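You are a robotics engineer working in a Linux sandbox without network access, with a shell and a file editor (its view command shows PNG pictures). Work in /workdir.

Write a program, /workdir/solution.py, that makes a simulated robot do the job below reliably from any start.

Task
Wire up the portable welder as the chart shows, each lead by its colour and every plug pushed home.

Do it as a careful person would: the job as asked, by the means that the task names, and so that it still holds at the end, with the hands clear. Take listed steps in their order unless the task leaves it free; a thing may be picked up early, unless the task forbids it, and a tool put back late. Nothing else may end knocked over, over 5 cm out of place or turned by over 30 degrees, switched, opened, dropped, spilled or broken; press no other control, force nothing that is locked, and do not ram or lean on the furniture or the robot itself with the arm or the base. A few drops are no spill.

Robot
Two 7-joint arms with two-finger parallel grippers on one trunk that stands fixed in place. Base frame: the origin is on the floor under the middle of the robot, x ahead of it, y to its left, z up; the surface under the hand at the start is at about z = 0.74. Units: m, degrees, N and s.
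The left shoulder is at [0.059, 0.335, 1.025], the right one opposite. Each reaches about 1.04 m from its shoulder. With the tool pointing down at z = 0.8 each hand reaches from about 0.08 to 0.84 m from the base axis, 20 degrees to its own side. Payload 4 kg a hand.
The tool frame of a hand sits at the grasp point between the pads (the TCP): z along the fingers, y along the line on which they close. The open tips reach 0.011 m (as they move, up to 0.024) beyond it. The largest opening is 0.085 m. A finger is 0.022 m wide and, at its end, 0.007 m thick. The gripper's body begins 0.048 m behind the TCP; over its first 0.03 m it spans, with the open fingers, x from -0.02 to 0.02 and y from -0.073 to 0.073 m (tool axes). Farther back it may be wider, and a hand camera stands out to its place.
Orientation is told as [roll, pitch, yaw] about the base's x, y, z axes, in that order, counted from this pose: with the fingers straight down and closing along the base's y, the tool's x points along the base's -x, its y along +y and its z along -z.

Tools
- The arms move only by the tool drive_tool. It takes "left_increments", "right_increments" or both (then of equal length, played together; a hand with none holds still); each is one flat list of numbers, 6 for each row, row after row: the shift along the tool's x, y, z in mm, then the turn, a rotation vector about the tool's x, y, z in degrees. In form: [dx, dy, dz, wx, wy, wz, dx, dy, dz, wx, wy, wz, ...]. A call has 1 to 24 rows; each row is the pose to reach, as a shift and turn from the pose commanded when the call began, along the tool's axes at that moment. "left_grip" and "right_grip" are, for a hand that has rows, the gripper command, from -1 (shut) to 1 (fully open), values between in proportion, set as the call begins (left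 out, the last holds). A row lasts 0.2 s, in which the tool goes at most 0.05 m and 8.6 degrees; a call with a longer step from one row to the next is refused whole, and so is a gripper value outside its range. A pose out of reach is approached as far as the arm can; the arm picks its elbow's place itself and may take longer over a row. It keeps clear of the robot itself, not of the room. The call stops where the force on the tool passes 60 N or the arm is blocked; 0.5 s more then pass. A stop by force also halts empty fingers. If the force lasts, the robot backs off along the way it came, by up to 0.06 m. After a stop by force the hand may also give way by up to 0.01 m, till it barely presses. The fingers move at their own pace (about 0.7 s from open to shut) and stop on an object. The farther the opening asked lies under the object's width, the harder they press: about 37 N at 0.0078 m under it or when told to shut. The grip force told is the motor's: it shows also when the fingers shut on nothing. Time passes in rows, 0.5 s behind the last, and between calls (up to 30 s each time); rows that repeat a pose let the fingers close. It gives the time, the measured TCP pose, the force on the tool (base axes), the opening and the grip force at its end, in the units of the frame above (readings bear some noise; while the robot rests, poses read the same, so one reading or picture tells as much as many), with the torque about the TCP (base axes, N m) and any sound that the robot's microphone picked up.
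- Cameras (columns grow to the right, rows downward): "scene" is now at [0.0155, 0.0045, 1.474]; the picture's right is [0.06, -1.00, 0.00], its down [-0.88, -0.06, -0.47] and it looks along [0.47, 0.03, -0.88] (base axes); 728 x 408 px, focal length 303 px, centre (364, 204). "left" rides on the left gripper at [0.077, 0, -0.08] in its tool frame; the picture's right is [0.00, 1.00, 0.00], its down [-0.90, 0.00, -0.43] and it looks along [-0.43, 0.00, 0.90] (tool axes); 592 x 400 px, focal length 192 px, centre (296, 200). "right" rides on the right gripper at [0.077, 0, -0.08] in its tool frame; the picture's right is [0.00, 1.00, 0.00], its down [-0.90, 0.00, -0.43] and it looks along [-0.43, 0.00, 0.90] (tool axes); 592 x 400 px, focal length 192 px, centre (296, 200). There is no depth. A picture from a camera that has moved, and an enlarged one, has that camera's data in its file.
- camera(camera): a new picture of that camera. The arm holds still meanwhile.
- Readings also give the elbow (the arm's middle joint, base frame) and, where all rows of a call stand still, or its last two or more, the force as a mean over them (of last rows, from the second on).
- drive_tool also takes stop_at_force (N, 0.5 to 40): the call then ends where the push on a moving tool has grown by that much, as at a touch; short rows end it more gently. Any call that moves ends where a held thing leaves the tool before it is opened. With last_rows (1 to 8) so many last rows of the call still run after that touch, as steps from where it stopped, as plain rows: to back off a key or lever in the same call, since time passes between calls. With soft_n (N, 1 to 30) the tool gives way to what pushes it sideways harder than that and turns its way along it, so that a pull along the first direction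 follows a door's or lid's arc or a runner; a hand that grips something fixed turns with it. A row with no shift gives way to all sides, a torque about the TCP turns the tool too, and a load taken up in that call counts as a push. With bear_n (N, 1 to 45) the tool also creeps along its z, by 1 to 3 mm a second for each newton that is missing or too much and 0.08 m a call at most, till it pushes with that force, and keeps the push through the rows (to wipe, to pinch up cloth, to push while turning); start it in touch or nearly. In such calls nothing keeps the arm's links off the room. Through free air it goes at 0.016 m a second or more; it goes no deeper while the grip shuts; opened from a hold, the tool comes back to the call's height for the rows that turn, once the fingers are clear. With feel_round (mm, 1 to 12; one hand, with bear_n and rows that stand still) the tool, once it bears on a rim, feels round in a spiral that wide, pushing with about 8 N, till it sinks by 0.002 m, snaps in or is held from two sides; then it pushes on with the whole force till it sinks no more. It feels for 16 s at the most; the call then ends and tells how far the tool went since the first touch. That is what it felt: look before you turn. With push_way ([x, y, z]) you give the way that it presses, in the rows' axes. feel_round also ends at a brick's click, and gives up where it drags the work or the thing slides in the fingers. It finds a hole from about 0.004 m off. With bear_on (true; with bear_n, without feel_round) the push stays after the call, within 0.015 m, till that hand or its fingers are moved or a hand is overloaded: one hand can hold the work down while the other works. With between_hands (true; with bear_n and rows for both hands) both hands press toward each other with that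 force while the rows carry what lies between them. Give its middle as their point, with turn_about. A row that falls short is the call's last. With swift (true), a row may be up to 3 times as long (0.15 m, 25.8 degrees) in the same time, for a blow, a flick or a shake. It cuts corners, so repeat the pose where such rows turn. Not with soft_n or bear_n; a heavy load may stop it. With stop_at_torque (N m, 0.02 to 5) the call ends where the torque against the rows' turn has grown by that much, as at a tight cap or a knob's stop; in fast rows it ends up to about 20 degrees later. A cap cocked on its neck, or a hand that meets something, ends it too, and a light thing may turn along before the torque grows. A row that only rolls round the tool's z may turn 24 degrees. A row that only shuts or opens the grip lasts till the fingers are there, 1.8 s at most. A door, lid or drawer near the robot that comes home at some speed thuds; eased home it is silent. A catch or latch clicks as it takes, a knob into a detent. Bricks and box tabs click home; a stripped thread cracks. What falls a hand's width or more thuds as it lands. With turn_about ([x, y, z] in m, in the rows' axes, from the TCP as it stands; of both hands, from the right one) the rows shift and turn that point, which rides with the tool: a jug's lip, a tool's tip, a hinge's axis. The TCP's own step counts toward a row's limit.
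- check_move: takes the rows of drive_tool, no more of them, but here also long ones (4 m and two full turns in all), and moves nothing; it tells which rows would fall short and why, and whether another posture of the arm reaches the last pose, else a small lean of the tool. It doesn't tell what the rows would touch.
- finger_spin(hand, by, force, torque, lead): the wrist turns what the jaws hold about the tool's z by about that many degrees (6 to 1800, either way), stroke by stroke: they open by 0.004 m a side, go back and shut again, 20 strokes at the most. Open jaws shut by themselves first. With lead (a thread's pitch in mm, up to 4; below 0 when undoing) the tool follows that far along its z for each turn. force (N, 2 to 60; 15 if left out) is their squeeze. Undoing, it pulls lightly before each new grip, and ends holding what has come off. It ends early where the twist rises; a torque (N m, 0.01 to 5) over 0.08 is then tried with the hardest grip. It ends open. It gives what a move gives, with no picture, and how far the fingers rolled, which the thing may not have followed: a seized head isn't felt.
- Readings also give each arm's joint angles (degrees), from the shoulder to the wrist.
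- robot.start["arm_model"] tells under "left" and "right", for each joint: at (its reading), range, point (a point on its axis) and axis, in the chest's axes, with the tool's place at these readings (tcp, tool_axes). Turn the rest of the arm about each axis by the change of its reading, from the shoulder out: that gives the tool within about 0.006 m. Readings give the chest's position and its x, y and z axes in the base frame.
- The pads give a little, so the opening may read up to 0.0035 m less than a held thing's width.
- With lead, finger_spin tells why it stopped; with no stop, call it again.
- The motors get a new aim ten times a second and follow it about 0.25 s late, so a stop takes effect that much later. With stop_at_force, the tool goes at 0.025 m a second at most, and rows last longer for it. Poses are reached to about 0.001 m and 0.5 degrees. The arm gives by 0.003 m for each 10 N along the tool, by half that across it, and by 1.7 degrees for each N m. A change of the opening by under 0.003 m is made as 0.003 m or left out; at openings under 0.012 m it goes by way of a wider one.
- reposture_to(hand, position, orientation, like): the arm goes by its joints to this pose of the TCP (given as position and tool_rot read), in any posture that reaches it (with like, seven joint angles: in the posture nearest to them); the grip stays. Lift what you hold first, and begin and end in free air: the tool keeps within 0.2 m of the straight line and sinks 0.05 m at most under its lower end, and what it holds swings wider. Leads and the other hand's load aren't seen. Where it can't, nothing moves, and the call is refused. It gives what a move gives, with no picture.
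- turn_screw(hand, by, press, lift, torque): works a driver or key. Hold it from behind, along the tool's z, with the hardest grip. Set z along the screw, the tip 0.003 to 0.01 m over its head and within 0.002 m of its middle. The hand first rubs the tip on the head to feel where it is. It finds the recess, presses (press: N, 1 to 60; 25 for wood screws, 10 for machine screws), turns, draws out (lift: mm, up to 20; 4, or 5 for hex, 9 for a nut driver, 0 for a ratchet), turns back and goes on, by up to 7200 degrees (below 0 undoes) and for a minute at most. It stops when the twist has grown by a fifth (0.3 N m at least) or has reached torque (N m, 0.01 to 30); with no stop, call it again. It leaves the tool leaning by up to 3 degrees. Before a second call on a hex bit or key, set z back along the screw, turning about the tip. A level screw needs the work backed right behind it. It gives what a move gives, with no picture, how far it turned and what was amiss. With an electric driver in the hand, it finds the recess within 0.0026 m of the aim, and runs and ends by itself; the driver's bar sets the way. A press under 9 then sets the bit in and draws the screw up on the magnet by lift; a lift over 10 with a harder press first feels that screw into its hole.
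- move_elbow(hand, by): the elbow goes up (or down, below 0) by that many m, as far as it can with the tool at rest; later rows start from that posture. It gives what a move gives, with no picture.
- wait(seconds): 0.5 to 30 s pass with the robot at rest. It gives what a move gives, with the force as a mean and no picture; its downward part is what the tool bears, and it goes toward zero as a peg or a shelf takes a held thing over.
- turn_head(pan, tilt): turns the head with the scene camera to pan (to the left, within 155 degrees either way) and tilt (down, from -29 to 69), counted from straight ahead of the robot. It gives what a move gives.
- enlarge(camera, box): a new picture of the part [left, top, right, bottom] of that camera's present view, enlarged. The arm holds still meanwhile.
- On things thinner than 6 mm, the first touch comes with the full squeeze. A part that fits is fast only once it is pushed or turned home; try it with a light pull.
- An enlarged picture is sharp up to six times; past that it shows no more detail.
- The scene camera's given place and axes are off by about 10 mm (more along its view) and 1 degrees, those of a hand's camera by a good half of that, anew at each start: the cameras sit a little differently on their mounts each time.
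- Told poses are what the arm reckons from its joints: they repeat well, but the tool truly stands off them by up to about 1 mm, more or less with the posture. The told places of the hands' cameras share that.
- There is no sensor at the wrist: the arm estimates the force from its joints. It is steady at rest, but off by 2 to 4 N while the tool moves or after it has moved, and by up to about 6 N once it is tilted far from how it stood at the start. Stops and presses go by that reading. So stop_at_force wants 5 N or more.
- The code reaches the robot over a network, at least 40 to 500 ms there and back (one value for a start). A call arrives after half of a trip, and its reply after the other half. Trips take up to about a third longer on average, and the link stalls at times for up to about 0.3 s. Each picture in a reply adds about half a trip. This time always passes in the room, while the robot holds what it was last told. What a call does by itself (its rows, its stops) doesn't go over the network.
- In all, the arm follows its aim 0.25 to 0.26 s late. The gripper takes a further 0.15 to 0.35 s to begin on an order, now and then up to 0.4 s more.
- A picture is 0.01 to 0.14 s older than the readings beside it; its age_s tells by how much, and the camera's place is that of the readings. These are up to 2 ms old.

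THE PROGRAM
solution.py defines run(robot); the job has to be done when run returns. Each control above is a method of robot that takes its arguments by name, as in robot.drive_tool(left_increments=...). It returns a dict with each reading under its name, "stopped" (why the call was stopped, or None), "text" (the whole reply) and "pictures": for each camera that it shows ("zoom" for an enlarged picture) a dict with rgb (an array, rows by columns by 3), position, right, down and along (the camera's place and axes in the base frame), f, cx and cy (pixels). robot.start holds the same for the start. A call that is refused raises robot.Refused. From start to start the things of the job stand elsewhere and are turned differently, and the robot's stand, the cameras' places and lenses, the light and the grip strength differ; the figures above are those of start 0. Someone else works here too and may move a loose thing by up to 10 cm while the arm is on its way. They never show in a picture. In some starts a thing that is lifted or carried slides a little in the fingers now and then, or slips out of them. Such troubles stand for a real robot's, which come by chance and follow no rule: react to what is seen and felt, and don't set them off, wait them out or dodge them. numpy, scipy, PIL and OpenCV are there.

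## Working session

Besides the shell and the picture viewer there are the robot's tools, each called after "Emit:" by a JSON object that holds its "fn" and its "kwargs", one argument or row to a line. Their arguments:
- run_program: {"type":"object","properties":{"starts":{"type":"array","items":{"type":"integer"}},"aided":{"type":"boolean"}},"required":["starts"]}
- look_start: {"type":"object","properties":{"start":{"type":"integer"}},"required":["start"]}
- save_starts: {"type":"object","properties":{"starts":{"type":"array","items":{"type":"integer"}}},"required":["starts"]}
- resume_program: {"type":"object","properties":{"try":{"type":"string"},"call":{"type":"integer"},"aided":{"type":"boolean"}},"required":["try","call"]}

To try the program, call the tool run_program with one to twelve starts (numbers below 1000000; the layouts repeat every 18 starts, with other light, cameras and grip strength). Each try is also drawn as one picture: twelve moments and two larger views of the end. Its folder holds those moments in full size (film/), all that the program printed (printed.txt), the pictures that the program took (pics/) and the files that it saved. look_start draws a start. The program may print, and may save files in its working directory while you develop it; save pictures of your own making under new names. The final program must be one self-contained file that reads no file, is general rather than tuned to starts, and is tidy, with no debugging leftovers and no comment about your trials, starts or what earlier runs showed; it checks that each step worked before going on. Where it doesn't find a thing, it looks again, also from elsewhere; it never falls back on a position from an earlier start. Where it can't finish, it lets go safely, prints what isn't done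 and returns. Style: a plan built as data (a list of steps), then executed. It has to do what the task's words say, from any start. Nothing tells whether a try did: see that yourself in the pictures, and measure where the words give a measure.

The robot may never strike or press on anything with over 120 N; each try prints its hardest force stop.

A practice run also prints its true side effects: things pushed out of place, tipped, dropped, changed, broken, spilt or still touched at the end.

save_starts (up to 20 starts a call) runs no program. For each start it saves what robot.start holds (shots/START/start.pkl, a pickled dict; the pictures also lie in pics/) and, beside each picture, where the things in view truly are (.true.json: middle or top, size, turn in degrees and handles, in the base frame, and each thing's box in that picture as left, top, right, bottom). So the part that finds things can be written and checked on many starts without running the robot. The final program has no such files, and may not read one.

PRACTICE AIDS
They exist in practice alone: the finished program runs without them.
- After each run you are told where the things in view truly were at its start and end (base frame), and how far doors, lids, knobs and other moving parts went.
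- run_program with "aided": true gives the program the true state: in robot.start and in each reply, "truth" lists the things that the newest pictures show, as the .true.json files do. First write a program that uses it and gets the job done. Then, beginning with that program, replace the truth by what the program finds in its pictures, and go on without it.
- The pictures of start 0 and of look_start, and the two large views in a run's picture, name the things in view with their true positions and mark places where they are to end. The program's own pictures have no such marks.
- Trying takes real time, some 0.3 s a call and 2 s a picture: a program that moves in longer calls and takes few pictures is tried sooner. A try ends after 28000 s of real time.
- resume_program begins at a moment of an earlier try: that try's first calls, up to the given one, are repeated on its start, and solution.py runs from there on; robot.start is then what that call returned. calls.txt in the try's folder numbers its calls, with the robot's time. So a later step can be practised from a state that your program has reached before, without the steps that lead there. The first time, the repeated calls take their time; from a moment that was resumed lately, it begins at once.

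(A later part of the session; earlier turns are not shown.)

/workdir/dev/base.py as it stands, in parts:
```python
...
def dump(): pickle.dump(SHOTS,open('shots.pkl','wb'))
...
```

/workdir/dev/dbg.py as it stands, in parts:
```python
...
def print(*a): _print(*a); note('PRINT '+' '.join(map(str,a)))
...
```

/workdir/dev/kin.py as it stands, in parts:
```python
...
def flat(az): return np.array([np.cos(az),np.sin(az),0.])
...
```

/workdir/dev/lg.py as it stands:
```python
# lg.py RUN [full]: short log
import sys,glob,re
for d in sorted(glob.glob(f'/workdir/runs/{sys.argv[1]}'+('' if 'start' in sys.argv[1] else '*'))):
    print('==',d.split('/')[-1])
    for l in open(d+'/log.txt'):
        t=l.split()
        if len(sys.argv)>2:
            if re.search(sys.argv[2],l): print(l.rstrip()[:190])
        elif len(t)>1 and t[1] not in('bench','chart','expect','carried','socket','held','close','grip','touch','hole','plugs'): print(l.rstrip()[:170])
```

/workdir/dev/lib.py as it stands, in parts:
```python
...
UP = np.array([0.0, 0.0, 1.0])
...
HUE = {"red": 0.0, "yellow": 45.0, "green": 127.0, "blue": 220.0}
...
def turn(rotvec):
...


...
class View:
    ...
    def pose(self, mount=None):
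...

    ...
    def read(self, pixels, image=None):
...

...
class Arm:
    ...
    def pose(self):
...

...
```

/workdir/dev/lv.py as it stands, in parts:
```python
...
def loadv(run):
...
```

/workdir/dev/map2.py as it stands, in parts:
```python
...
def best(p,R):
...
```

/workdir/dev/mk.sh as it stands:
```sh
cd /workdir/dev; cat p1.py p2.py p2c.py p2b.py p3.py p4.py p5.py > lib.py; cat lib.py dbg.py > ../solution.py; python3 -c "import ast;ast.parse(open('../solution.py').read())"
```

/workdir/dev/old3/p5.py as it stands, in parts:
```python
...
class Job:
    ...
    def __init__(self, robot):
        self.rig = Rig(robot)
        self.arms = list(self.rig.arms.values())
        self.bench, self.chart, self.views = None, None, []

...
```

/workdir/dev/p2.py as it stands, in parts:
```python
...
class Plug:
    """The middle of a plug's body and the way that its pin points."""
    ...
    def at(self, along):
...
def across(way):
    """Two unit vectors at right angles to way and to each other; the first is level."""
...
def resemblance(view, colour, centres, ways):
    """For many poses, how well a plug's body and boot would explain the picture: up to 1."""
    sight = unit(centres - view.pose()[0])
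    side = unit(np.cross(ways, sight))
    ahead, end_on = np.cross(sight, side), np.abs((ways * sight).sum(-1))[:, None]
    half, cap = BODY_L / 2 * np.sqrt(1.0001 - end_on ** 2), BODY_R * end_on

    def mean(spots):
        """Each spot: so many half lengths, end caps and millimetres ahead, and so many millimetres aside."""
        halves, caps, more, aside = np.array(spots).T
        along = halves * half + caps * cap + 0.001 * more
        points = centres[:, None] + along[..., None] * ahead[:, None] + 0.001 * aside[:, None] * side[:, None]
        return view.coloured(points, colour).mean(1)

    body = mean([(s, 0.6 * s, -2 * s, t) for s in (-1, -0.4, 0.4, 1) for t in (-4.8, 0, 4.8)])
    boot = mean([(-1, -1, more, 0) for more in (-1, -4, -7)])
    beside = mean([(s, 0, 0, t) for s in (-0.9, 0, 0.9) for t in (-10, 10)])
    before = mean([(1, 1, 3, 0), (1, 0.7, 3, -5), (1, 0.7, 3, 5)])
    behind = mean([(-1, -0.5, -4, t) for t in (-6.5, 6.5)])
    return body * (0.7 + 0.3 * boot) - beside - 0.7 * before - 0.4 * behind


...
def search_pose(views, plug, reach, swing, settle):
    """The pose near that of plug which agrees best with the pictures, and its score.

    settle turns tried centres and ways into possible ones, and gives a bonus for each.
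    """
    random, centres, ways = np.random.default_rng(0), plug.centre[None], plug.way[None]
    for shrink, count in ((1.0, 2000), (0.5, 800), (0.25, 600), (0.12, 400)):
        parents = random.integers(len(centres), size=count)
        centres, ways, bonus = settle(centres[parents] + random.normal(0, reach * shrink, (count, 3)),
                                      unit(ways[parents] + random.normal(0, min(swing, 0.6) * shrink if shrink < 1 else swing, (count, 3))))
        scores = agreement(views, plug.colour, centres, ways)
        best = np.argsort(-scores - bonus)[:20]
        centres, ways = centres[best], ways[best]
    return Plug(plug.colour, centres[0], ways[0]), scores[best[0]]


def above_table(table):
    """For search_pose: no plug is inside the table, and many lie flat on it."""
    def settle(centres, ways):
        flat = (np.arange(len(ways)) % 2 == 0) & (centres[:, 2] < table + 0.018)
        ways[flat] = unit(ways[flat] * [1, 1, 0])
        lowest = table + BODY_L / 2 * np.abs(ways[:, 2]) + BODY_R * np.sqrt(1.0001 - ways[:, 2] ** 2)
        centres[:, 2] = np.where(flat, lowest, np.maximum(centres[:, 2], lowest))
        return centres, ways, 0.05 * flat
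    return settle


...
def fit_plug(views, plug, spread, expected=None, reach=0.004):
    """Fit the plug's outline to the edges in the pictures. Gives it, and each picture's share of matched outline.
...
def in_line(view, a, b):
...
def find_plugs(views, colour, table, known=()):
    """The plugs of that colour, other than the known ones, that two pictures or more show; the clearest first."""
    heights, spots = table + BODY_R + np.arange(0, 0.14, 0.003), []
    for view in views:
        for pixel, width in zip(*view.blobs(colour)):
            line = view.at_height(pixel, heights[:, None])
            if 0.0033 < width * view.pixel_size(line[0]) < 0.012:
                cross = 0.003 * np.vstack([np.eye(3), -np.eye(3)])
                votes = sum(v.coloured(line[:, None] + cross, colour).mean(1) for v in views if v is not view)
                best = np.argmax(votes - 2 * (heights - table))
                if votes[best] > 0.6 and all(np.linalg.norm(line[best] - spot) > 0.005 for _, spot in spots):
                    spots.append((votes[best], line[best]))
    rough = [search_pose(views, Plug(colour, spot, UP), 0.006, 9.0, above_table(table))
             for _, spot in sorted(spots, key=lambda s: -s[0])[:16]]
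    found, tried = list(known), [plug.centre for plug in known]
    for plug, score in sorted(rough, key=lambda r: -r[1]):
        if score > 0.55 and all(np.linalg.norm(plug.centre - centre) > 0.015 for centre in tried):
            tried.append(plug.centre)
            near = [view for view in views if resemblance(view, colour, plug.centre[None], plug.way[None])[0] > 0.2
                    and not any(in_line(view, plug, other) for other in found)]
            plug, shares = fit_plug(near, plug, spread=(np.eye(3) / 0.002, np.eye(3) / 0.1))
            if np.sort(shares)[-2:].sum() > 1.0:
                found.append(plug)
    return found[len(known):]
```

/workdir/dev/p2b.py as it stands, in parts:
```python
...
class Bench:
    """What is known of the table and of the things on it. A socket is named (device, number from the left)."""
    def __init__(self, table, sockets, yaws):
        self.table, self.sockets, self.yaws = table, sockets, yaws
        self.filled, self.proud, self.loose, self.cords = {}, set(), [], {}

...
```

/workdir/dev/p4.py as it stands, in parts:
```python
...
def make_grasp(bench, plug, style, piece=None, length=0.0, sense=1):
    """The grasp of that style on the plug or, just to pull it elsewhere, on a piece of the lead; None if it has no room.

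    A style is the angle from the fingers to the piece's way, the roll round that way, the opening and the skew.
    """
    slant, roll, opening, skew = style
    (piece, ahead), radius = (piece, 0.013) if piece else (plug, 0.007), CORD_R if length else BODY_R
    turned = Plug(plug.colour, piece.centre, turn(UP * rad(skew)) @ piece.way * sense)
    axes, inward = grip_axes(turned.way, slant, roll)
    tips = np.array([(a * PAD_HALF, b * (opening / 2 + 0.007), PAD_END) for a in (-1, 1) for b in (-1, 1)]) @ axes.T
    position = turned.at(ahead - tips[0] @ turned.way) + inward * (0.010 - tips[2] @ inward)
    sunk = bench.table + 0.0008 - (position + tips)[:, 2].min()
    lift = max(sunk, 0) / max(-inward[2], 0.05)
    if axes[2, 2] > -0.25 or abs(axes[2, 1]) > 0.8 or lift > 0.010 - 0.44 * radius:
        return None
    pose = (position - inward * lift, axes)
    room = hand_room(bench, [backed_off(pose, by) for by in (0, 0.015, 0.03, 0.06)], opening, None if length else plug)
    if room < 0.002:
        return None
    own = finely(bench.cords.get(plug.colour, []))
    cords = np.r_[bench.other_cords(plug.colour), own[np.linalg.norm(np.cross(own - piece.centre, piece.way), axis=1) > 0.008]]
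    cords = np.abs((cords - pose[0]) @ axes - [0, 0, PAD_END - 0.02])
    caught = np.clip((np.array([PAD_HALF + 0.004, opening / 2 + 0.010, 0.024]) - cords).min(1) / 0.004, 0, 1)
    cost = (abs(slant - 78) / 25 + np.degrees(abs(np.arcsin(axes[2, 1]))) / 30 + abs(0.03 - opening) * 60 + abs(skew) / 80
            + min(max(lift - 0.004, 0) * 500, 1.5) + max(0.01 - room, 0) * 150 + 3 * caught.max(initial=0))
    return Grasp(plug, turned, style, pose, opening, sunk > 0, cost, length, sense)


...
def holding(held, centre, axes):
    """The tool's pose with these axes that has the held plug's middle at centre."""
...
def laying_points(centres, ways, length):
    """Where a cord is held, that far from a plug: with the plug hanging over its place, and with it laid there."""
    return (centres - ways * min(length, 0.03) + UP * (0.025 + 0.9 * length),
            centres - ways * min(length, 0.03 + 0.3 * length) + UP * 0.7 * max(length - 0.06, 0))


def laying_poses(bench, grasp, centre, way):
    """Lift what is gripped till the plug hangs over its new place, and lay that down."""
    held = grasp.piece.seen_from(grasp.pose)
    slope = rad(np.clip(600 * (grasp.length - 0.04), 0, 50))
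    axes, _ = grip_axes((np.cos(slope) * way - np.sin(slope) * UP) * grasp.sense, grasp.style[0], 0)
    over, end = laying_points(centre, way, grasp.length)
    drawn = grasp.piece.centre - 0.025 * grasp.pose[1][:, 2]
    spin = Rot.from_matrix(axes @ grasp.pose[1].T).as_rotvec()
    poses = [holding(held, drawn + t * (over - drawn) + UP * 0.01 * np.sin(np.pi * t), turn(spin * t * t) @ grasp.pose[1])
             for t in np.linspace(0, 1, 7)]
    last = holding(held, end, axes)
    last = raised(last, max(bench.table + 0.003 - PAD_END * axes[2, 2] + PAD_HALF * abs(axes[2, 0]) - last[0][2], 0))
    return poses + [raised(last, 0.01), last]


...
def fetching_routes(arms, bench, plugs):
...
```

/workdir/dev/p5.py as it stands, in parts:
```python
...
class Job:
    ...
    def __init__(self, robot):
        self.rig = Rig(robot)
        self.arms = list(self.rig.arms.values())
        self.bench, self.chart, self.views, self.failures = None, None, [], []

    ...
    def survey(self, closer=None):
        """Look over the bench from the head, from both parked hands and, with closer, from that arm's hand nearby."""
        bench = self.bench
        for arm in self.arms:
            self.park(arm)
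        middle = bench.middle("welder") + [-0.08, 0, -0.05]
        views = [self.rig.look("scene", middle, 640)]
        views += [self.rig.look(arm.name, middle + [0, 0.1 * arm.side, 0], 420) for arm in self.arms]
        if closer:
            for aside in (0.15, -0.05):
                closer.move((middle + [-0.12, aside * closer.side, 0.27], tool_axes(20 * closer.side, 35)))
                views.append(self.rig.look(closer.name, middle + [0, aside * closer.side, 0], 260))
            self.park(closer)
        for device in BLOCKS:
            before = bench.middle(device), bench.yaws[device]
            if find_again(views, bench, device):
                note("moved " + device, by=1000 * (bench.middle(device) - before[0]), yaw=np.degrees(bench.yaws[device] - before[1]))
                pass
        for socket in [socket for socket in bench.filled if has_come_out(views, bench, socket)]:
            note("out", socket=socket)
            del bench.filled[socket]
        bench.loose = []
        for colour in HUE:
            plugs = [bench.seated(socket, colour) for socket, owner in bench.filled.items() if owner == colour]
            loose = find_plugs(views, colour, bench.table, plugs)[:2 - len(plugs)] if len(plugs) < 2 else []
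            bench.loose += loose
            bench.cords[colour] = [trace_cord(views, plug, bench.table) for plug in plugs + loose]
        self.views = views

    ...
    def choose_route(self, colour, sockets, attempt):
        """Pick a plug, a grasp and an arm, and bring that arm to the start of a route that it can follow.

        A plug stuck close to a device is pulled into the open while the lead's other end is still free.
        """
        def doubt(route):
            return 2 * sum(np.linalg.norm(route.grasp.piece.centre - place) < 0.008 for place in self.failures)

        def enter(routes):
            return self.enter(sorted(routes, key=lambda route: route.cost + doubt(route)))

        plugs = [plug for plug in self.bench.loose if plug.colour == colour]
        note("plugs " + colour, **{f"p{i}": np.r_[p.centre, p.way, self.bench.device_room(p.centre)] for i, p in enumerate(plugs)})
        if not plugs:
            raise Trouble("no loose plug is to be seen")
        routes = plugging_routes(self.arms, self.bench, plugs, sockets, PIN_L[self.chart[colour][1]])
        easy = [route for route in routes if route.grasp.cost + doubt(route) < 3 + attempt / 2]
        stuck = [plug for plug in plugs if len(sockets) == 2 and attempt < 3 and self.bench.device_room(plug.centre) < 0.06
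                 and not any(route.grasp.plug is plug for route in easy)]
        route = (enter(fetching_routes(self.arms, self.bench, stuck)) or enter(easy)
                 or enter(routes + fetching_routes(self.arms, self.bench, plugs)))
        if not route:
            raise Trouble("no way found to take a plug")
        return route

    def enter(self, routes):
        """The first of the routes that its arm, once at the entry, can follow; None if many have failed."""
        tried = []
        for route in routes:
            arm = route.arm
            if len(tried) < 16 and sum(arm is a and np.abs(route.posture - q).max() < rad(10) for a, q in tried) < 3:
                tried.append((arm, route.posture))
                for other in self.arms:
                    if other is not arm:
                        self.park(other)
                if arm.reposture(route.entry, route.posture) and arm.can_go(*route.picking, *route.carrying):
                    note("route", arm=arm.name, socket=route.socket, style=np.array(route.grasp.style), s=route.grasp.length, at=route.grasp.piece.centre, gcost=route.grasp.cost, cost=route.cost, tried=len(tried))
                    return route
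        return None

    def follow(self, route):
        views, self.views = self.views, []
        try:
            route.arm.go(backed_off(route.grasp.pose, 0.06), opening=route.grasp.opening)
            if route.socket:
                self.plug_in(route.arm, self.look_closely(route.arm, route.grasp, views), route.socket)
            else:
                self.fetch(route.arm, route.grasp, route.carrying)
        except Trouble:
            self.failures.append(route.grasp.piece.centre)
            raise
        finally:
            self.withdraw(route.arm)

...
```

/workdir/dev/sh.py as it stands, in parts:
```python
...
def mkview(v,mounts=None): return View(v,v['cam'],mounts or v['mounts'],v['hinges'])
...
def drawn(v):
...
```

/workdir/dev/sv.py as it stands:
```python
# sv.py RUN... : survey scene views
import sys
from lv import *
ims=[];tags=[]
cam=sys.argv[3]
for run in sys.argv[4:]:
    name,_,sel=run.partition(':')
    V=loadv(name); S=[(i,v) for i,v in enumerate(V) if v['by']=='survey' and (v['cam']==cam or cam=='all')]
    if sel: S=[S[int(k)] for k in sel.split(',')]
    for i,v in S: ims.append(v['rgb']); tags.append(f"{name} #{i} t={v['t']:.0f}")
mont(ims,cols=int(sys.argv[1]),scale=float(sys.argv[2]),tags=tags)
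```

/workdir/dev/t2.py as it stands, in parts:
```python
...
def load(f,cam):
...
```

```bash
cd /workdir/dev; python3 lg.py 027_start2 'route|PRINT|plugs blue|fetched|close|touch' | head -28 | cut -c1-170; python3 lg.py 027 'boot|seated|nohole|moved [a-z]' | awk '/boot/{b=$3" "$4;next} {print $0,b}' | cut -c1-80 | tr '\n' ';'; python3 sv.py 4 0.65 scene 027_start2:0,1,2,3,6,7,8,9
```

```text
== 027_start2
74 plugs blue p0=[0.387 -0.038 0.747 -0.079 0.997 -0.000 0.022] p1=[0.347 -0.041 0.747 -0.079 0.997 -0.000 0.062]
99 route arm=right socket=None style=[60 0.000 0.033 52] s=0.066 at=[0.392 -0.103 0.742] gcost=5.8 cost=7.0 tried=1
106 touch short=[-0.434 0.913 -1.1] F=[0.500 1.5 4.4] stopped=False
116 fetched stopped=None width=2.3 F=[2.4 0.900 -3.6]
130 plugs blue p0=[0.275 -0.004 0.748 -0.940 0.340 -0.009 0.135] p1=[0.318 -0.026 0.747 0.821 -0.569 -0.049 0.092]
142 route arm=right socket=('welder', 0) style=[70 0.000 0.030 0.000] s=0.000 at=[0.318 -0.026 0.747] gcost=0.320 cost=2.0 tried=1
145 close #21 moved=[0.490 0.168 0.103] way=[0.805 -0.591 -0.044] shares=[0.122 0.449 0.551 0.571] ahead=0.500 reverse=-0.083
148 PRINT blue lead: the plug is not where it was seen
155 plugs blue p0=[0.275 -0.003 0.748 -0.951 0.305 -0.040 0.135]
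164 route arm=right socket=('welder', 0) style=[70 0.000 0.030 0.000] s=0.000 at=[0.275 -0.003 0.748] gcost=0.320 cost=2.2 tried=1
166 close #25 moved=[-0.231 -0.007 -0.038] way=[-0.923 0.382 -0.041] shares=[0.939 0.755 0.673 0.694] ahead=0.467 reverse=-0.100
169 PRINT blue lead: the plug is not where it was seen
175 plugs blue p0=[0.275 -0.004 0.748 -0.945 0.327 -0.026 0.135]
185 route arm=right socket=('welder', 0) style=[70 0.000 0.030 0.000] s=0.000 at=[0.275 -0.004 0.748] gcost=0.320 cost=2.3 tried=1
188 close #29 moved=[0.053 0.421 -0.087] way=[-0.922 0.383 -0.049] shares=[0.959 0.735 0.694 0.612] ahead=0.467 reverse=-0.100
190 PRINT blue lead: the plug is not where it was seen
197 plugs blue p0=[0.275 -0.004 0.749 -0.948 0.317 -0.013 0.135] p1=[0.318 -0.026 0.748 0.793 -0.610 -0.016 0.092]
209 route arm=right socket=('welder', 0) style=[70 0.000 0.030 0.000] s=0.000 at=[0.318 -0.026 0.748] gcost=0.320 cost=2.0 tried=1
212 close #33 moved=[0.595 -0.357 -0.380] way=[0.788 -0.615 -0.020] shares=[0.143 0.592 0.592 0.531] ahead=0.358 reverse=-0.155
215 PRINT blue lead: the plug is not where it was seen
222 plugs blue p0=[0.275 -0.004 0.748 -0.944 0.331 -0.020 0.135]
232 route arm=right socket=('welder', 0) style=[70 0.000 0.030 0.000] s=0.000 at=[0.275 -0.004 0.748] gcost=0.320 cost=2.3 tried=1
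234 close #37 moved=[-0.172 0.219 -0.139] way=[-0.922 0.384 -0.045] shares=[0.918 0.735 0.673 0.755] ahead=0.467 reverse=-0.100
237 PRINT blue lead: the plug is not where it was seen
244 plugs blue p0=[0.275 -0.004 0.748 -0.945 0.325 -0.032 0.135]
254 route arm=left socket=None style=[70 0.000 0.030 0.000] s=0.000 at=[0.275 -0.004 0.748] gcost=0.320 cost=0.708 tried=1
260 touch short=[4.6 -1.0 9.6] F=[1.0 0.800 1.3] stopped=True
== 027_start12 ;165 seated top=4.8 width=6.5 proud=5.0 width=5.9;220 seated top=4.6 width=6.5 proud=5.0 width=6.5;274 seated top=5.3 width=5.9 proud=5.0 width=5.9;330 seated top=2.5 width=7.6 proud=5.0 width=6.8;386 seated top=2.3 width=7.2 proud=5.0 width=6.5;460 seated top=0.011 width=7.9 proud=5.0 width=7.9;473 moved lens by=[-1.4 -5.8 0.000] yaw=3.0 proud=5.0 width=7.9;508 moved lens by=[-1.7 6.5 0.000] yaw=-3.0 proud=5.0 width=7.9;550 seated top=4.5 width=6.5 proud=5.0 width=6.5;564 moved lens by=[1.8 -7.0 0.000] yaw=3.0 proud=5.0 width=6.5;603 seated top=4.0 width=6.8 proud=5.0 width=6.5;616 moved lens by=[-2.1 6.8 0.000] yaw=-3.0 proud=5.0 width=6.5;== 027_start15 proud=5.0 width=6.5;234 seated top=4.2 width=6.7 proud=5.0 width=6.7;297 seated top=4.8 width=6.4 proud=5.0 width=6.4;349 nohole #47 proud=5.0 width=6.4;371 seated top=-0.595 width=8.1 proud=5.0 width=7.3;437 seated top=4.5 width=6.4 proud=5.0 width=6.4;506 seated top=4.5 width=6.4 proud=5.0 width=6.4;569 seated top=4.6 width=6.4 proud=5.0 width=6.4;641 seated top=3.5 width=6.4 proud=5.0 width=6.4;705 seated top=4.3 width=6.4 proud=5.0 width=6.4;== 027_start2 proud=5.0 width=6.4;341 seated top=4.6 width=6.4 proud=5.0 width=6.4;404 seated top=4.4 width=6.8 proud=5.0 width=6.4;468 seated top=4.8 width=6.8 proud=5.0 width=6.8;525 seated top=4.5 width=6.8 proud=5.0 width=6.8;588 seated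 top=4.1 width=6.8 proud=5.0 width=6.8;646 seated top=5.2 width=6.4 proud=5.0 width=6.4;== 027_start9 proud=5.0 width=6.4;139 seated top=-2.0 width=8.0 proud=5.0 width=6.0;198 seated top=-0.191 width=8.0 proud=5.0 width=6.4;259 seated top=-1.0 width=8.0 proud=5.0 width=6.4;320 seated top=-1.2 width=8.0 proud=5.0 width=6.4;381 seated top=-2.6 width=8.0 proud=5.0 width=6.0;435 seated top=-1.7 width=8.0 proud=5.0 width=6.4;499 seated top=-0.999 width=8.0 proud=5.0 width=6.4;554 seated top=-1.1 width=8.0 proud=5.0 width=6.4;
```

View /workdir/v/a.png

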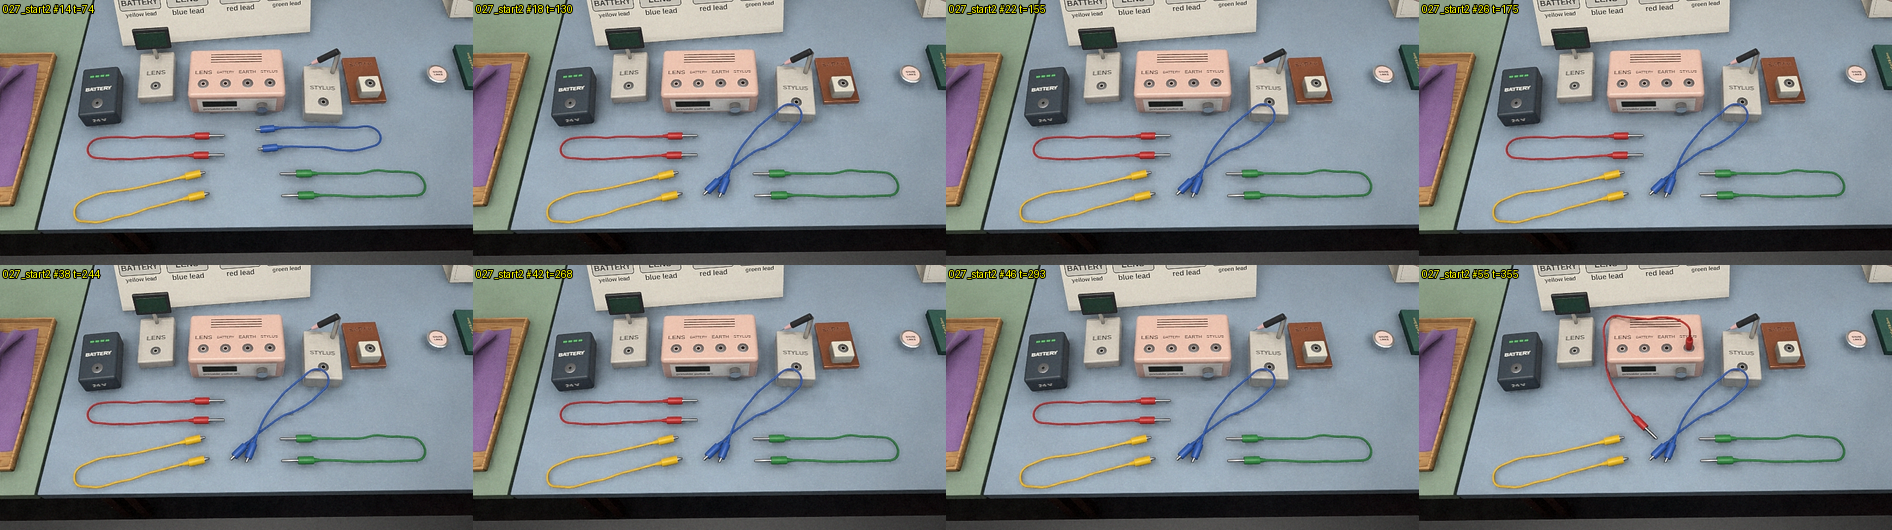

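```bash
cd /workdir/dev; cat > t34.py <<'E'
# plug finding over all saved surveys: counts and disagreement with the earlier result
from off import *
import glob,os,pickle
np.set_printoptions(precision=3,suppress=True)
out={}
t0=time.time()
for pat in sys.argv[2:]:
  for d in sorted(glob.glob(f'/workdir/runs/{pat}')):
    name=os.path.basename(d); V=loadv(name); S=[i for i,v in enumerate(V) if v['by']=='survey' and v['cam']=='scene']
    for k,i in enumerate(S):
        if k%2 and k>3: continue
        views=[mkview(v) for v in V[i:i+3]]; b0=V[i]['bench']; b=Bench(b0['table'],dict(b0['sockets']),dict(b0['yaws'])); b.filled=dict(b0['filled'])
        for colour in HUE:
            seated=[b.seated(s,colour) for s,o in b.filled.items() if o==colour]
            if len(seated)<2: out[name,k,colour]=(2-len(seated),[np.r_[p.centre,p.way] for p in find_plugs(views,colour,b.table,seated)])
pickle.dump(out,open(sys.argv[1],'wb')); print(len(out),time.time()-t0)
E
(python3 t34.py /tmp/f_old.pkl '027_start2' '023_start12' '023_start15' '022_start2' '022_start7' '023_start9' '023_start14' '022_start0' '022_start4' > /tmp/o1.txt &) ; sleep 2
python3 - <<'E'
s=open('p2.py').read()
s=s.replace('''    beside = mean([(s, 0, 0, t) for s in (-0.9, 0, 0.9) for t in (-10, 10)])
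''','''    beside = np.sort([mean([(s, 0, 0, t) for s in (-0.9, 0, 0.9)]) for t in (-10, 10)], axis=0)
''').replace("- beside - 0.7 * before - 0.4 * behind","- 0.8 * beside[0] - 0.2 * beside[1] - 0.7 * before - 0.4 * behind")
s=s.replace('''def above_table(table):
    """For search_pose: no plug is inside the table, and many lie flat on it."""''','''def in_the_open(table, others):
    """For search_pose: no plug is inside the table or another plug, and many lie flat."""''')
s=s.replace('''        return centres, ways, 0.05 * flat
''','''        taken = np.reshape([other.at(np.linspace(-0.012, 0.012, 7)) for other in others], (-1, 3))
        gaps = [cdist(centres + along * ways, taken).min(1, initial=1) for along in (-0.008, 0, 0.008)]
        return centres, ways, 0.05 * flat - 150 * np.maximum(0.0125 - np.min(gaps, axis=0), 0)
''')
s=s.replace("return Plug(plug.colour, centres[0], ways[0]), scores[best[0]]","return Plug(plug.colour, centres[0], ways[0]), scores[best[0]] + min(bonus[best[0]], 0)")
a=s.index('    rough = [search_pose(')
s=s[:a].replace("< 0.012:\n                cross","< 0.016:\n                cross")+'''    found = list(known)

    def search(spot, reach):
        return search_pose(views, Plug(colour, spot, UP), reach, 9.0, in_the_open(table, found))

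    rough, tried = [search(spot, 0.006) for _, spot in sorted(spots, key=lambda s: -s[0])[:16]], [plug.centre for plug in known]
    while rough and len(found) < 2:
        plug, score = rough.pop(np.argmax([score for _, score in rough]))
        if score > 0.55 and all(np.linalg.norm(plug.centre - centre) > 0.011 for centre in tried):
            tried.append(plug.centre)
            near = [view for view in views if resemblance(view, colour, plug.centre[None], plug.way[None])[0] > 0.2
                    and not any(in_line(view, plug, other) for other in found)]
            plug, shares = fit_plug(near, plug, spread=(np.eye(3) / 0.002, np.eye(3) / 0.1))
            if np.sort(shares)[-2:].sum() > 1.0:
                found.append(plug)
                rough = [(other, score) for other, score in rough if np.linalg.norm(other.centre - plug.centre) > 0.02]
                rough += [search(plug.centre + side * 0.015 * across(plug.way)[0], 0.008) for side in (-1, 1)]
    return found[len(known):]
'''
open('p2.py','w').write(s)

s=open('p4.py').read()
s=s.replace('''    drawn = grasp.piece.centre - 0.025 * grasp.pose[1][:, 2]
    spin = Rot.from_matrix(axes @ grasp.pose[1].T).as_rotvec()
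    poses = [holding(held, drawn + t * (over - drawn) + UP * 0.01 * np.sin(np.pi * t), turn(spin * t * t) @ grasp.pose[1])
             for t in np.linspace(0, 1, 7)]
''','''    drawn = grasp.piece.centre - 0.025 * grasp.pose[1][:, 2]
    lifted = drawn + 0.2 * (over - drawn)
    lifted[2] = max(drawn[2], over[2])
    spin = Rot.from_matrix(axes @ grasp.pose[1].T).as_rotvec()
    poses = [holding(held, drawn, grasp.pose[1])]
    poses += [holding(held, lifted + t * (over - lifted), turn(spin * t) @ grasp.pose[1]) for t in np.linspace(0, 1, 6)]
''').replace("UP * (0.025 + 0.9 * length)","UP * (0.035 + 0.85 * length)")
s=s.replace('''max(0.01 - room, 0) * 150 + 3 * caught.max(initial=0))''','''max(0.01 - room, 0) * 150 + 3 * caught.max(initial=0)
            + 2 * sum(np.linalg.norm(piece.centre - place) < 0.008 for place in bench.failures))''')
open('p4.py','w').write(s)
s=open('p2b.py').read()
s=s.replace("self.filled, self.proud, self.loose, self.cords = {}, set(), [], {}","self.filled, self.proud, self.loose, self.cords, self.failures = {}, set(), [], {}, []")
open('p2b.py','w').write(s)
s=open('p5.py').read()
s=s.replace("self.bench, self.chart, self.views, self.failures = None, None, [], []","self.bench, self.chart, self.views = None, None, []")
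s=s.replace("self.failures.append","self.bench.failures.append")
s=s.replace('''        def doubt(route):
            return 2 * sum(np.linalg.norm(route.grasp.piece.centre - place) < 0.008 for place in self.failures)

        def enter(routes):
            return self.enter(sorted(routes, key=lambda route: route.cost + doubt(route)))

''','').replace("route.grasp.cost + doubt(route) <","route.grasp.cost <")
s=s.replace('''(enter(fetching_routes(self.arms, self.bench, stuck)) or enter(easy)
                 or enter(''','''(self.enter(fetching_routes(self.arms, self.bench, stuck)) or self.enter(easy)
                 or self.enter(''')
s=s.replace('''"""The first of the routes that its arm''','''"""The cheapest of the routes that its arm''').replace("        for route in routes:\n            arm = route.arm\n            if len(tried)","        for route in sorted(routes, key=lambda route: route.cost):\n            arm = route.arm\n            if len(tried)")
s=s.replace("find_plugs(views, colour, bench.table, plugs)[:2 - len(plugs)] if","find_plugs(views, colour, bench.table, plugs) if")
open('p5.py','w').write(s)
E
sh mk.sh; python3 t34.py /tmp/f_new.pkl '027_start2' '023_start12' '023_start15' '022_start2' '022_start7' '023_start9' '023_start14' '022_start0' '022_start4'; cat /tmp/o1.txt
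cat > t35.py <<'E'
import pickle,numpy as np
np.set_printoptions(precision=3,suppress=True,linewidth=200)
A,B=(pickle.load(open(f'/tmp/f_{x}.pkl','rb')) for x in('old','new'))
for key in A:
    n,a=A[key]; a=a[:n]; b=B[key][1]
    same=len(a)==len(b) and all(any(np.linalg.norm(p[:3]-q[:3])<0.003 and p[3:]@q[3:]>0.98 for q in b) for p in a)
    if not same or len(b)<n: print(key,n,'old',*a,'new',*b)
E
python3 t35.py
```

```text
238 94.1894006729126
238 61.40813732147217
('027_start2', 1, 'blue') 2 old [ 0.275 -0.004  0.748 -0.94   0.34  -0.009] [ 0.318 -0.026  0.747  0.821 -0.569 -0.049] new [ 0.275 -0.004  0.748 -0.935  0.354 -0.017] [ 0.275  0.015  0.748 -0.661  0.748 -0.064]
('027_start2', 2, 'blue') 2 old [ 0.275 -0.003  0.748 -0.951  0.305 -0.04 ] new [ 0.275 -0.004  0.748 -0.956  0.291 -0.032] [ 0.275  0.016  0.748 -0.675  0.736 -0.046]
('027_start2', 3, 'blue') 2 old [ 0.275 -0.004  0.748 -0.945  0.327 -0.026] new [ 0.275 -0.004  0.748 -0.947  0.32  -0.031] [ 0.275  0.015  0.748 -0.666  0.744 -0.053]
('027_start2', 4, 'blue') 2 old [ 0.275 -0.004  0.749 -0.948  0.317 -0.013] [ 0.318 -0.026  0.748  0.793 -0.61  -0.016] new [ 0.275 -0.004  0.748 -0.941  0.339 -0.025] [ 0.275  0.016  0.747 -0.694  0.72  -0.005]
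('027_start2', 6, 'blue') 2 old [ 0.275 -0.004  0.748 -0.945  0.325 -0.032] new [ 0.276 -0.004  0.749 -0.955  0.295 -0.014] [ 0.275  0.016  0.747 -0.699  0.715  0.006]
('027_start2', 8, 'blue') 2 old [ 0.275 -0.004  0.748 -0.95   0.311 -0.023] new [ 0.275 -0.004  0.748 -0.942  0.331 -0.049] [ 0.274  0.016  0.748 -0.676  0.736 -0.043]
('027_start2', 10, 'blue') 2 old [ 0.273 -0.003  0.748 -0.964  0.264 -0.042] new [ 0.273 -0.003  0.748 -0.961  0.274 -0.039] [ 0.275  0.016  0.747 -0.698  0.716  0.024]
('027_start2', 12, 'blue') 2 old [ 0.272 -0.003  0.748 -0.964  0.262 -0.047] new [ 0.272 -0.003  0.748 -0.963  0.265 -0.051] [ 0.276  0.015  0.747 -0.679  0.734 -0.002]
('027_start2', 14, 'blue') 2 old [ 0.272 -0.003  0.748 -0.966  0.258 -0.032] new [ 0.272 -0.003  0.748 -0.966  0.257 -0.032] [ 0.275  0.016  0.747 -0.688  0.726 -0.006]
('027_start2', 16, 'blue') 2 old [ 0.272 -0.003  0.748 -0.964  0.261 -0.05 ] new [ 0.272 -0.003  0.748 -0.961  0.274 -0.048] [ 0.276  0.015  0.747 -0.696  0.717  0.051]
('027_start2', 18, 'blue') 2 old [ 0.271 -0.003  0.748 -0.958  0.284 -0.043] new [ 0.271 -0.003  0.748 -0.96   0.275 -0.046] [ 0.274  0.016  0.746 -0.702  0.709  0.069]
('027_start2', 20, 'blue') 2 old [ 0.271 -0.003  0.748 -0.957  0.286 -0.051] new [ 0.271 -0.003  0.748 -0.955  0.291 -0.05 ] [ 0.274  0.016  0.746 -0.706  0.702  0.091]
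('027_start2', 22, 'blue') 2 old [ 0.271 -0.003  0.748 -0.957  0.286 -0.051] new [ 0.271 -0.003  0.748 -0.958  0.284 -0.051] [ 0.274  0.015  0.748 -0.671  0.742  0.007]
('023_start12', 12, 'green') 2 old new
('023_start12', 14, 'green') 2 old new
('023_start12', 16, 'green') 2 old new
('023_start12', 18, 'green') 2 old new
('023_start12', 20, 'green') 2 old new
('023_start12', 22, 'green') 2 old new
('023_start12', 24, 'green') 2 old new
('023_start15', 0, 'red') 2 old [ 0.343  0.019  0.75  -0.204 -0.925 -0.322] [ 0.381  0.005  0.747 -0.341 -0.939 -0.043] new [ 0.344  0.019  0.747 -0.348 -0.937 -0.017] [ 0.381  0.005  0.747 -0.346 -0.938 -0.023]
('022_start2', 4, 'blue') 1 old new
('022_start7', 0, 'green') 2 old [ 0.251 -0.106  0.748 -0.425  0.905 -0.005] [ 0.277 -0.094  0.748 -0.383  0.924  0.001] new [ 0.251 -0.106  0.748 -0.426  0.905  0.004] [ 0.276 -0.093  0.752 -0.28   0.904 -0.323]
```

Emit:
{"fn": "run_program", "kwargs": {
  "starts": [2,7,14,6,17]
}}

```text
start 2: the program ran to its end; ended at 669 s after 347 calls; force stops 0; side effects: none; picture: runs/028_start2/film.png
truly, at the start (base frame, m): yellow lead middle [0.251, 0.217, 0.743]; yellow plug middle [0.258, 0.093, 0.747], turned -157.0 degrees; yellow plug middle [0.297, 0.101, 0.747], turned -155.0 degrees; blue lead middle [0.37, -0.162, 0.743]; blue plug middle [0.348, -0.041, 0.747], turned -172.0 degrees; blue plug middle [0.388, -0.038, 0.747], turned -164.0 degrees; red lead middle [0.355, 0.211, 0.743]; red plug middle [0.335, 0.078, 0.747], turned -170.0 degrees; red plug middle [0.375, 0.078, 0.747], turned -13.0 degrees; green lead middle [0.277, -0.223, 0.743]; green plug middle [0.257, -0.09, 0.747], turned -14.0 degrees; green plug middle [0.297, -0.09,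 0.747], turned -9.0 degrees; battery pack middle [0.456, 0.289, 0.765], turned -85.0 degrees; lens stand middle [0.508, 0.186, 0.795], turned -87.0 degrees; stylus stand middle [0.457, -0.148, 0.797], turned -94.0 degrees; portable welder middle [0.474, 0.02, 0.776], turned -90.0 degrees
truly, at the end (base frame, m): yellow lead middle [0.466, 0.17, 0.83]; yellow plug middle [0.426, 0.286, 0.804], turned -32.0 degrees; yellow plug middle [0.452, 0.041, 0.826], turned -21.0 degrees; blue lead middle [0.451, 0.074, 0.83]; blue plug middle [0.477, 0.183, 0.782], turned -139.0 degrees; blue plug middle [0.452, 0.081, 0.827], turned 168.0 degrees; red lead middle [0.45, -0.014, 0.841]; red plug middle [0.427, -0.146, 0.784], turned -20.0 degrees; red plug middle [0.452, -0.043, 0.816], turned -27.0 degrees; green lead middle [0.444, -0.144, 0.828]; green plug middle [0.452, -0.001, 0.819], turned -156.0 degrees; green plug middle [0.468, -0.243, 0.784], turned 170.0 degrees; purple cloth middle [0.409, 0.519, 0.753], its own corners [[0.283, 0.609, 0.746], [0.282, 0.423, 0.748], [0.554, 0.449, 0.746], [0.547, 0.606, 0.746]], 64% lying open; pink mailer left inner wall middle [0.36, -0.498, 0.741], turned to 0.0 degrees (shut 90.0, open 0.0); pink mailer left wall top middle [0.36, -0.53, 0.741], turned to 0.0 degrees (shut 90.0, open 0.0); wooden tray middle [0.41, 0.515, 0.749], turned -90.0 degrees
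truly, parts that move: pink mailer left inner wall turns from 90 (shut) to 0 (open) degrees: 0 at the start, 0 to 0 on the way, 0 at the end; pink mailer left wall top turns from 90 (shut) to 0 (open) degrees: 0 at the start, 0 to 0 on the way, 0 at the end; pink mailer left outer wall turns from 90 (shut) to 0 (open) degrees: -0 at the start, -0 to -0 on the way, -0 at the end
Not done: the green plug is not home in the welder's socket

start 7: the program ran to its end; ended at 1758 s after 770 calls; force stops 0; side effects: pw welder was pushed out of place; picture: runs/028_start7/film.png
truly, at the start (base frame, m): yellow lead middle [0.337, 0.304, 0.743]; yellow plug middle [0.282, 0.192, 0.747], turned -25.0 degrees; yellow plug middle [0.32, 0.181, 0.747], turned 169.0 degrees; blue lead middle [0.347, -0.136, 0.743]; blue plug middle [0.344, -0.011, 0.747], turned -176.0 degrees; blue plug middle [0.383, -0.019, 0.747], turned -159.0 degrees; red lead middle [0.338, 0.203, 0.745]; red plug middle [0.342, 0.072, 0.747], turned -160.0 degrees; red plug middle [0.382, 0.078, 0.747], turned 6.0 degrees; green lead middle [0.318, -0.21, 0.744]; green plug middle [0.248, -0.096, 0.747], turned -153.0 degrees; green plug middle [0.274, -0.084, 0.747], turned -164.0 degrees; lens stand middle [0.457, 0.175, 0.795], turned -87.0 degrees; portable welder middle [0.477, 0.021, 0.776], turned -92.0 degrees; battery pack middle [0.524, 0.281, 0.765], turned -95.0 degrees; stylus stand middle [0.471, -0.132, 0.797], turned -98.0 degrees
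truly, at the end (base frame, m): yellow lead middle [0.404, 0.313, 0.795]; yellow plug middle [0.501, 0.373, 0.804], turned 121.0 degrees; yellow plug middle [0.304, 0.17, 0.747], turned 140.0 degrees; blue lead middle [0.423, 0.194, 0.766]; blue plug middle [0.409, 0.266, 0.782], turned -123.0 degrees; blue plug middle [0.339, 0.125, 0.747], turned 157.0 degrees; red lead middle [0.552, 0.134, 0.839]; red plug middle [0.48, 0.08, 0.784], turned -32.0 degrees; red plug middle [0.504, 0.179, 0.816], turned -39.0 degrees; green lead middle [0.502, 0.029, 0.852]; green plug middle [0.497, -0.154, 0.784], turned 112.0 degrees; green plug middle [0.51, 0.22, 0.816], turned 17.0 degrees; purple cloth middle [0.409, 0.519, 0.753], its own corners [[0.283, 0.609, 0.746], [0.282, 0.423, 0.748], [0.553, 0.45, 0.746], [0.546, 0.606, 0.746]], 64% lying open; pink mailer left inner wall middle [0.36, -0.498, 0.741], turned to 0.0 degrees (shut 90.0, open 0.0); wooden tray middle [0.41, 0.515, 0.749], turned -90.0 degrees; pink mailer left wall top middle [0.36, -0.53, 0.741], turned to 0.0 degrees (shut 90.0, open 0.0)
truly, parts that move: pink mailer left inner wall turns from 90 (shut) to 0 (open) degrees: 0 at the start, 0 to 0 on the way, 0 at the end; pink mailer left wall top turns from 90 (shut) to 0 (open) degrees: 0 at the start, 0 to 0 on the way, 0 at the end; pink mailer left outer wall turns from 90 (shut) to 0 (open) degrees: -0 at the start, -0 to -0 on the way, -0 at the end; pink mailer left back ear turns from 90 (shut) to 0 (open) degrees: 0 at the start, 0 to 0 on the way, 0 at the end
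yellow lead: the arm can't bring the plug to its socket
the yellow lead is not connected after 8 attempts
green lead: the fingers have no room round the plug
the blue lead is not connected after 8 attempts
the yellow lead is not connected after 8 attempts
the blue lead is not connected after 8 attempts
Not done: the yellow plug is not in the welder's socket; the blue plug is not in the welder's socket

start 14: the program ran to its end; ended at 730 s after 340 calls; force stops 0; side effects: none; picture: runs/028_start14/film.png
truly, at the start (base frame, m): yellow lead middle [0.273, 0.173, 0.742]; yellow plug middle [0.298, 0.051, 0.747], turned 21.0 degrees; yellow plug middle [0.335, 0.065, 0.747], turned 21.0 degrees; blue lead middle [0.424, -0.267, 0.743]; blue plug middle [0.405, -0.146, 0.747], turned -174.0 degrees; blue plug middle [0.445, -0.143, 0.747], turned -166.0 degrees; red lead middle [0.356, 0.091, 0.743]; red plug middle [0.352, -0.041, 0.747], turned -141.0 degrees; red plug middle [0.385, -0.019, 0.747], turned 28.0 degrees; green lead middle [0.341, -0.266, 0.743]; green plug middle [0.293, -0.14, 0.747], turned -4.0 degrees; green plug middle [0.332, -0.131, 0.747], turned 2.0 degrees; lens stand middle [0.535, 0.083, 0.795], turned -77.0 degrees; stylus stand middle [0.539, -0.239, 0.797], turned -87.0 degrees; battery pack middle [0.534, 0.199, 0.765], turned -82.0 degrees; earth block middle [0.511, -0.341, 0.76], turned -90.0 degrees
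truly, at the end (base frame, m): yellow lead middle [0.498, 0.099, 0.825]; yellow plug middle [0.505, 0.195, 0.804], turned 18.0 degrees; yellow plug middle [0.512, -0.054, 0.826], turned 163.0 degrees; blue lead middle [0.505, -0.037, 0.841]; blue plug middle [0.505, 0.076, 0.782], turned -160.0 degrees; blue plug middle [0.512, -0.012, 0.826], turned -147.0 degrees; red lead middle [0.579, -0.188, 0.859]; red plug middle [0.509, -0.241, 0.784], turned -55.0 degrees; red plug middle [0.513, -0.138, 0.816], turned 8.0 degrees; green lead middle [0.529, -0.218, 0.843]; green plug middle [0.48, -0.341, 0.784], turned -170.0 degrees; green plug middle [0.513, -0.096, 0.816], turned -169.0 degrees; purple cloth middle [0.459, 0.419, 0.753], its own corners [[0.333, 0.509, 0.746], [0.332, 0.323, 0.748], [0.603, 0.35, 0.746], [0.596, 0.506, 0.746]], 64% lying open; pink mailer left inner wall middle [0.41, -0.598, 0.741], turned to 0.0 degrees (shut 90.0, open 0.0); wooden tray middle [0.46, 0.415, 0.749], turned -90.0 degrees; pink mailer left wall top middle [0.41, -0.63, 0.741], turned to 0.0 degrees (shut 90.0, open 0.0)
truly, parts that move: pink mailer left inner wall turns from 90 (shut) to 0 (open) degrees: 0 at the start, 0 to 0 on the way, 0 at the end; pink mailer left wall top turns from 90 (shut) to 0 (open) degrees: 0 at the start, 0 to 0 on the way, 0 at the end
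yellow lead: the right hand did not get where it was sent: it fell short
Done: all plugs are home.

start 6: the program ran to its end; ended at 589 s after 315 calls; force stops 0; side effects: none; picture: runs/028_start6/film.png
truly, at the start (base frame, m): yellow lead middle [0.239, 0.259, 0.743]; yellow plug middle [0.272, 0.139, 0.747], turned 18.0 degrees; yellow plug middle [0.308, 0.155, 0.747], turned 15.0 degrees; blue lead middle [0.366, -0.145, 0.743]; blue plug middle [0.345, -0.023, 0.747], turned -173.0 degrees; blue plug middle [0.385, -0.022, 0.747], turned -136.0 degrees; red lead middle [0.382, 0.19, 0.743]; red plug middle [0.325, 0.068, 0.747], turned 173.0 degrees; red plug middle [0.363, 0.056, 0.747], turned -29.0 degrees; green lead middle [0.278, -0.21, 0.743]; green plug middle [0.268, -0.076, 0.747], turned -18.0 degrees; green plug middle [0.308, -0.079, 0.747], turned -14.0 degrees; stylus stand middle [0.476, -0.132, 0.797], turned -88.0 degrees; lens stand middle [0.491, 0.174, 0.795], turned -82.0 degrees; battery pack middle [0.498, 0.281, 0.765], turned -92.0 degrees; earth block middle [0.479, -0.251, 0.76], turned -117.0 degrees
truly, at the end (base frame, m): yellow lead middle [0.454, 0.186, 0.831]; yellow plug middle [0.466, 0.28, 0.804], turned 16.0 degrees; yellow plug middle [0.456, 0.037, 0.826], turned 137.0 degrees; blue lead middle [0.438, 0.054, 0.833]; blue plug middle [0.46, 0.169, 0.782], turned -126.0 degrees; blue plug middle [0.453, 0.079, 0.826], turned 160.0 degrees; red lead middle [0.436, -0.03, 0.817]; red plug middle [0.446, -0.133, 0.784], turned -32.0 degrees; red plug middle [0.463, -0.047, 0.816], turned 37.0 degrees; green lead middle [0.493, -0.139, 0.832]; green plug middle [0.452, -0.237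, 0.784], turned -176.0 degrees; green plug middle [0.46, -0.005, 0.816], turned -153.0 degrees; purple cloth middle [0.409, 0.519, 0.753], its own corners [[0.283, 0.609, 0.746], [0.282, 0.423, 0.748], [0.553, 0.45, 0.746], [0.546, 0.606, 0.746]], 64% lying open; pink mailer left inner wall middle [0.36, -0.498, 0.741], turned to 0.0 degrees (shut 90.0, open 0.0); pink mailer left wall top middle [0.36, -0.53, 0.741], turned to 0.0 degrees (shut 90.0, open 0.0); wooden tray middle [0.41, 0.515, 0.749], turned -90.0 degrees
truly, parts that move: pink mailer left inner wall turns from 90 (shut) to 0 (open) degrees: 0 at the start, 0 to 0 on the way, 0 at the end; pink mailer left wall top turns from 90 (shut) to 0 (open) degrees: 0 at the start, 0 to 0 on the way, 0 at the end; pink mailer left outer wall turns from 90 (shut) to 0 (open) degrees: -0 at the start, -0 to -0 on the way, -0 at the end
Done: all plugs are home.

start 17: the program ran to its end; ended at 574 s after 319 calls; force stops 0; side effects: none; picture: runs/028_start17/film.png
truly, at the start (base frame, m): yellow lead middle [0.294, 0.28, 0.743]; yellow plug middle [0.256, 0.169, 0.747], turned 162.0 degrees; yellow plug middle [0.293, 0.153, 0.747], turned 167.0 degrees; blue lead middle [0.363, -0.104, 0.743]; blue plug middle [0.343, 0.019, 0.747], turned -173.0 degrees; blue plug middle [0.383, 0.019, 0.747], turned -135.0 degrees; red lead middle [0.342, 0.369, 0.743]; red plug middle [0.335, 0.235, 0.747], turned -165.0 degrees; red plug middle [0.374, 0.239, 0.747], turned -7.0 degrees; green lead middle [0.295, -0.14, 0.743]; green plug middle [0.267, -0.009, 0.747], turned -10.0 degrees; green plug middle [0.307, -0.006, 0.747], turned -6.0 degrees; stylus stand middle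 [0.479, -0.042, 0.797], turned -86.0 degrees; portable welder middle [0.487, 0.118, 0.776], turned -85.0 degrees; battery pack middle [0.46, 0.381, 0.765], turned -75.0 degrees; earth block middle [0.515, -0.152, 0.76], turned -102.0 degrees
truly, at the end (base frame, m): yellow lead middle [0.469, 0.278, 0.838]; yellow plug middle [0.43, 0.374, 0.804], turned -9.0 degrees; yellow plug middle [0.462, 0.136, 0.828], turned 9.0 degrees; blue lead middle [0.463, 0.146, 0.841]; blue plug middle [0.44, 0.272, 0.783], turned -140.0 degrees; blue plug middle [0.46, 0.178, 0.826], turned 179.0 degrees; red lead middle [0.448, 0.067, 0.829]; red plug middle [0.449, -0.044, 0.784], turned -18.0 degrees; red plug middle [0.471, 0.053, 0.816], turned -19.0 degrees; green lead middle [0.484, -0.045, 0.828]; green plug middle [0.467, 0.094, 0.816], turned -96.0 degrees; green plug middle [0.485, -0.144, 0.784], turned 168.0 degrees; pink mailer left outer wall middle [0.36, -0.462, 0.741], turned to -0.0 degrees (shut 90.0, open 0.0); pink mailer left wall top middle [0.36, -0.43, 0.741], turned to 0.0 degrees (shut 90.0, open 0.0); pink mailer middle [0.36, -0.58, 0.741], turned -90.0 degrees; pink mailer left front ear middle [0.278, -0.471, 0.741], turned to -0.0 degrees (shut 90.0, open 0.0)
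truly, parts that move: pink mailer left inner wall turns from 90 (shut) to 0 (open) degrees: 0 at the start, 0 to 0 on the way, 0 at the end; pink mailer left outer wall turns from 90 (shut) to 0 (open) degrees: -0 at the start, -0 to -0 on the way, -0 at the end; pink mailer left wall top turns from 90 (shut) to 0 (open) degrees: 0 at the start, 0 to 0 on the way, 0 at the end; pink mailer left front ear turns from 90 (shut) to 0 (open) degrees: -0 at the start, -0 to -0 on the way, -0 at the end; pink mailer left back ear turns from 90 (shut) to 0 (open) degrees: 0 at the start, 0 to 0 on the way, 0 at the end
Done: all plugs are home.
```

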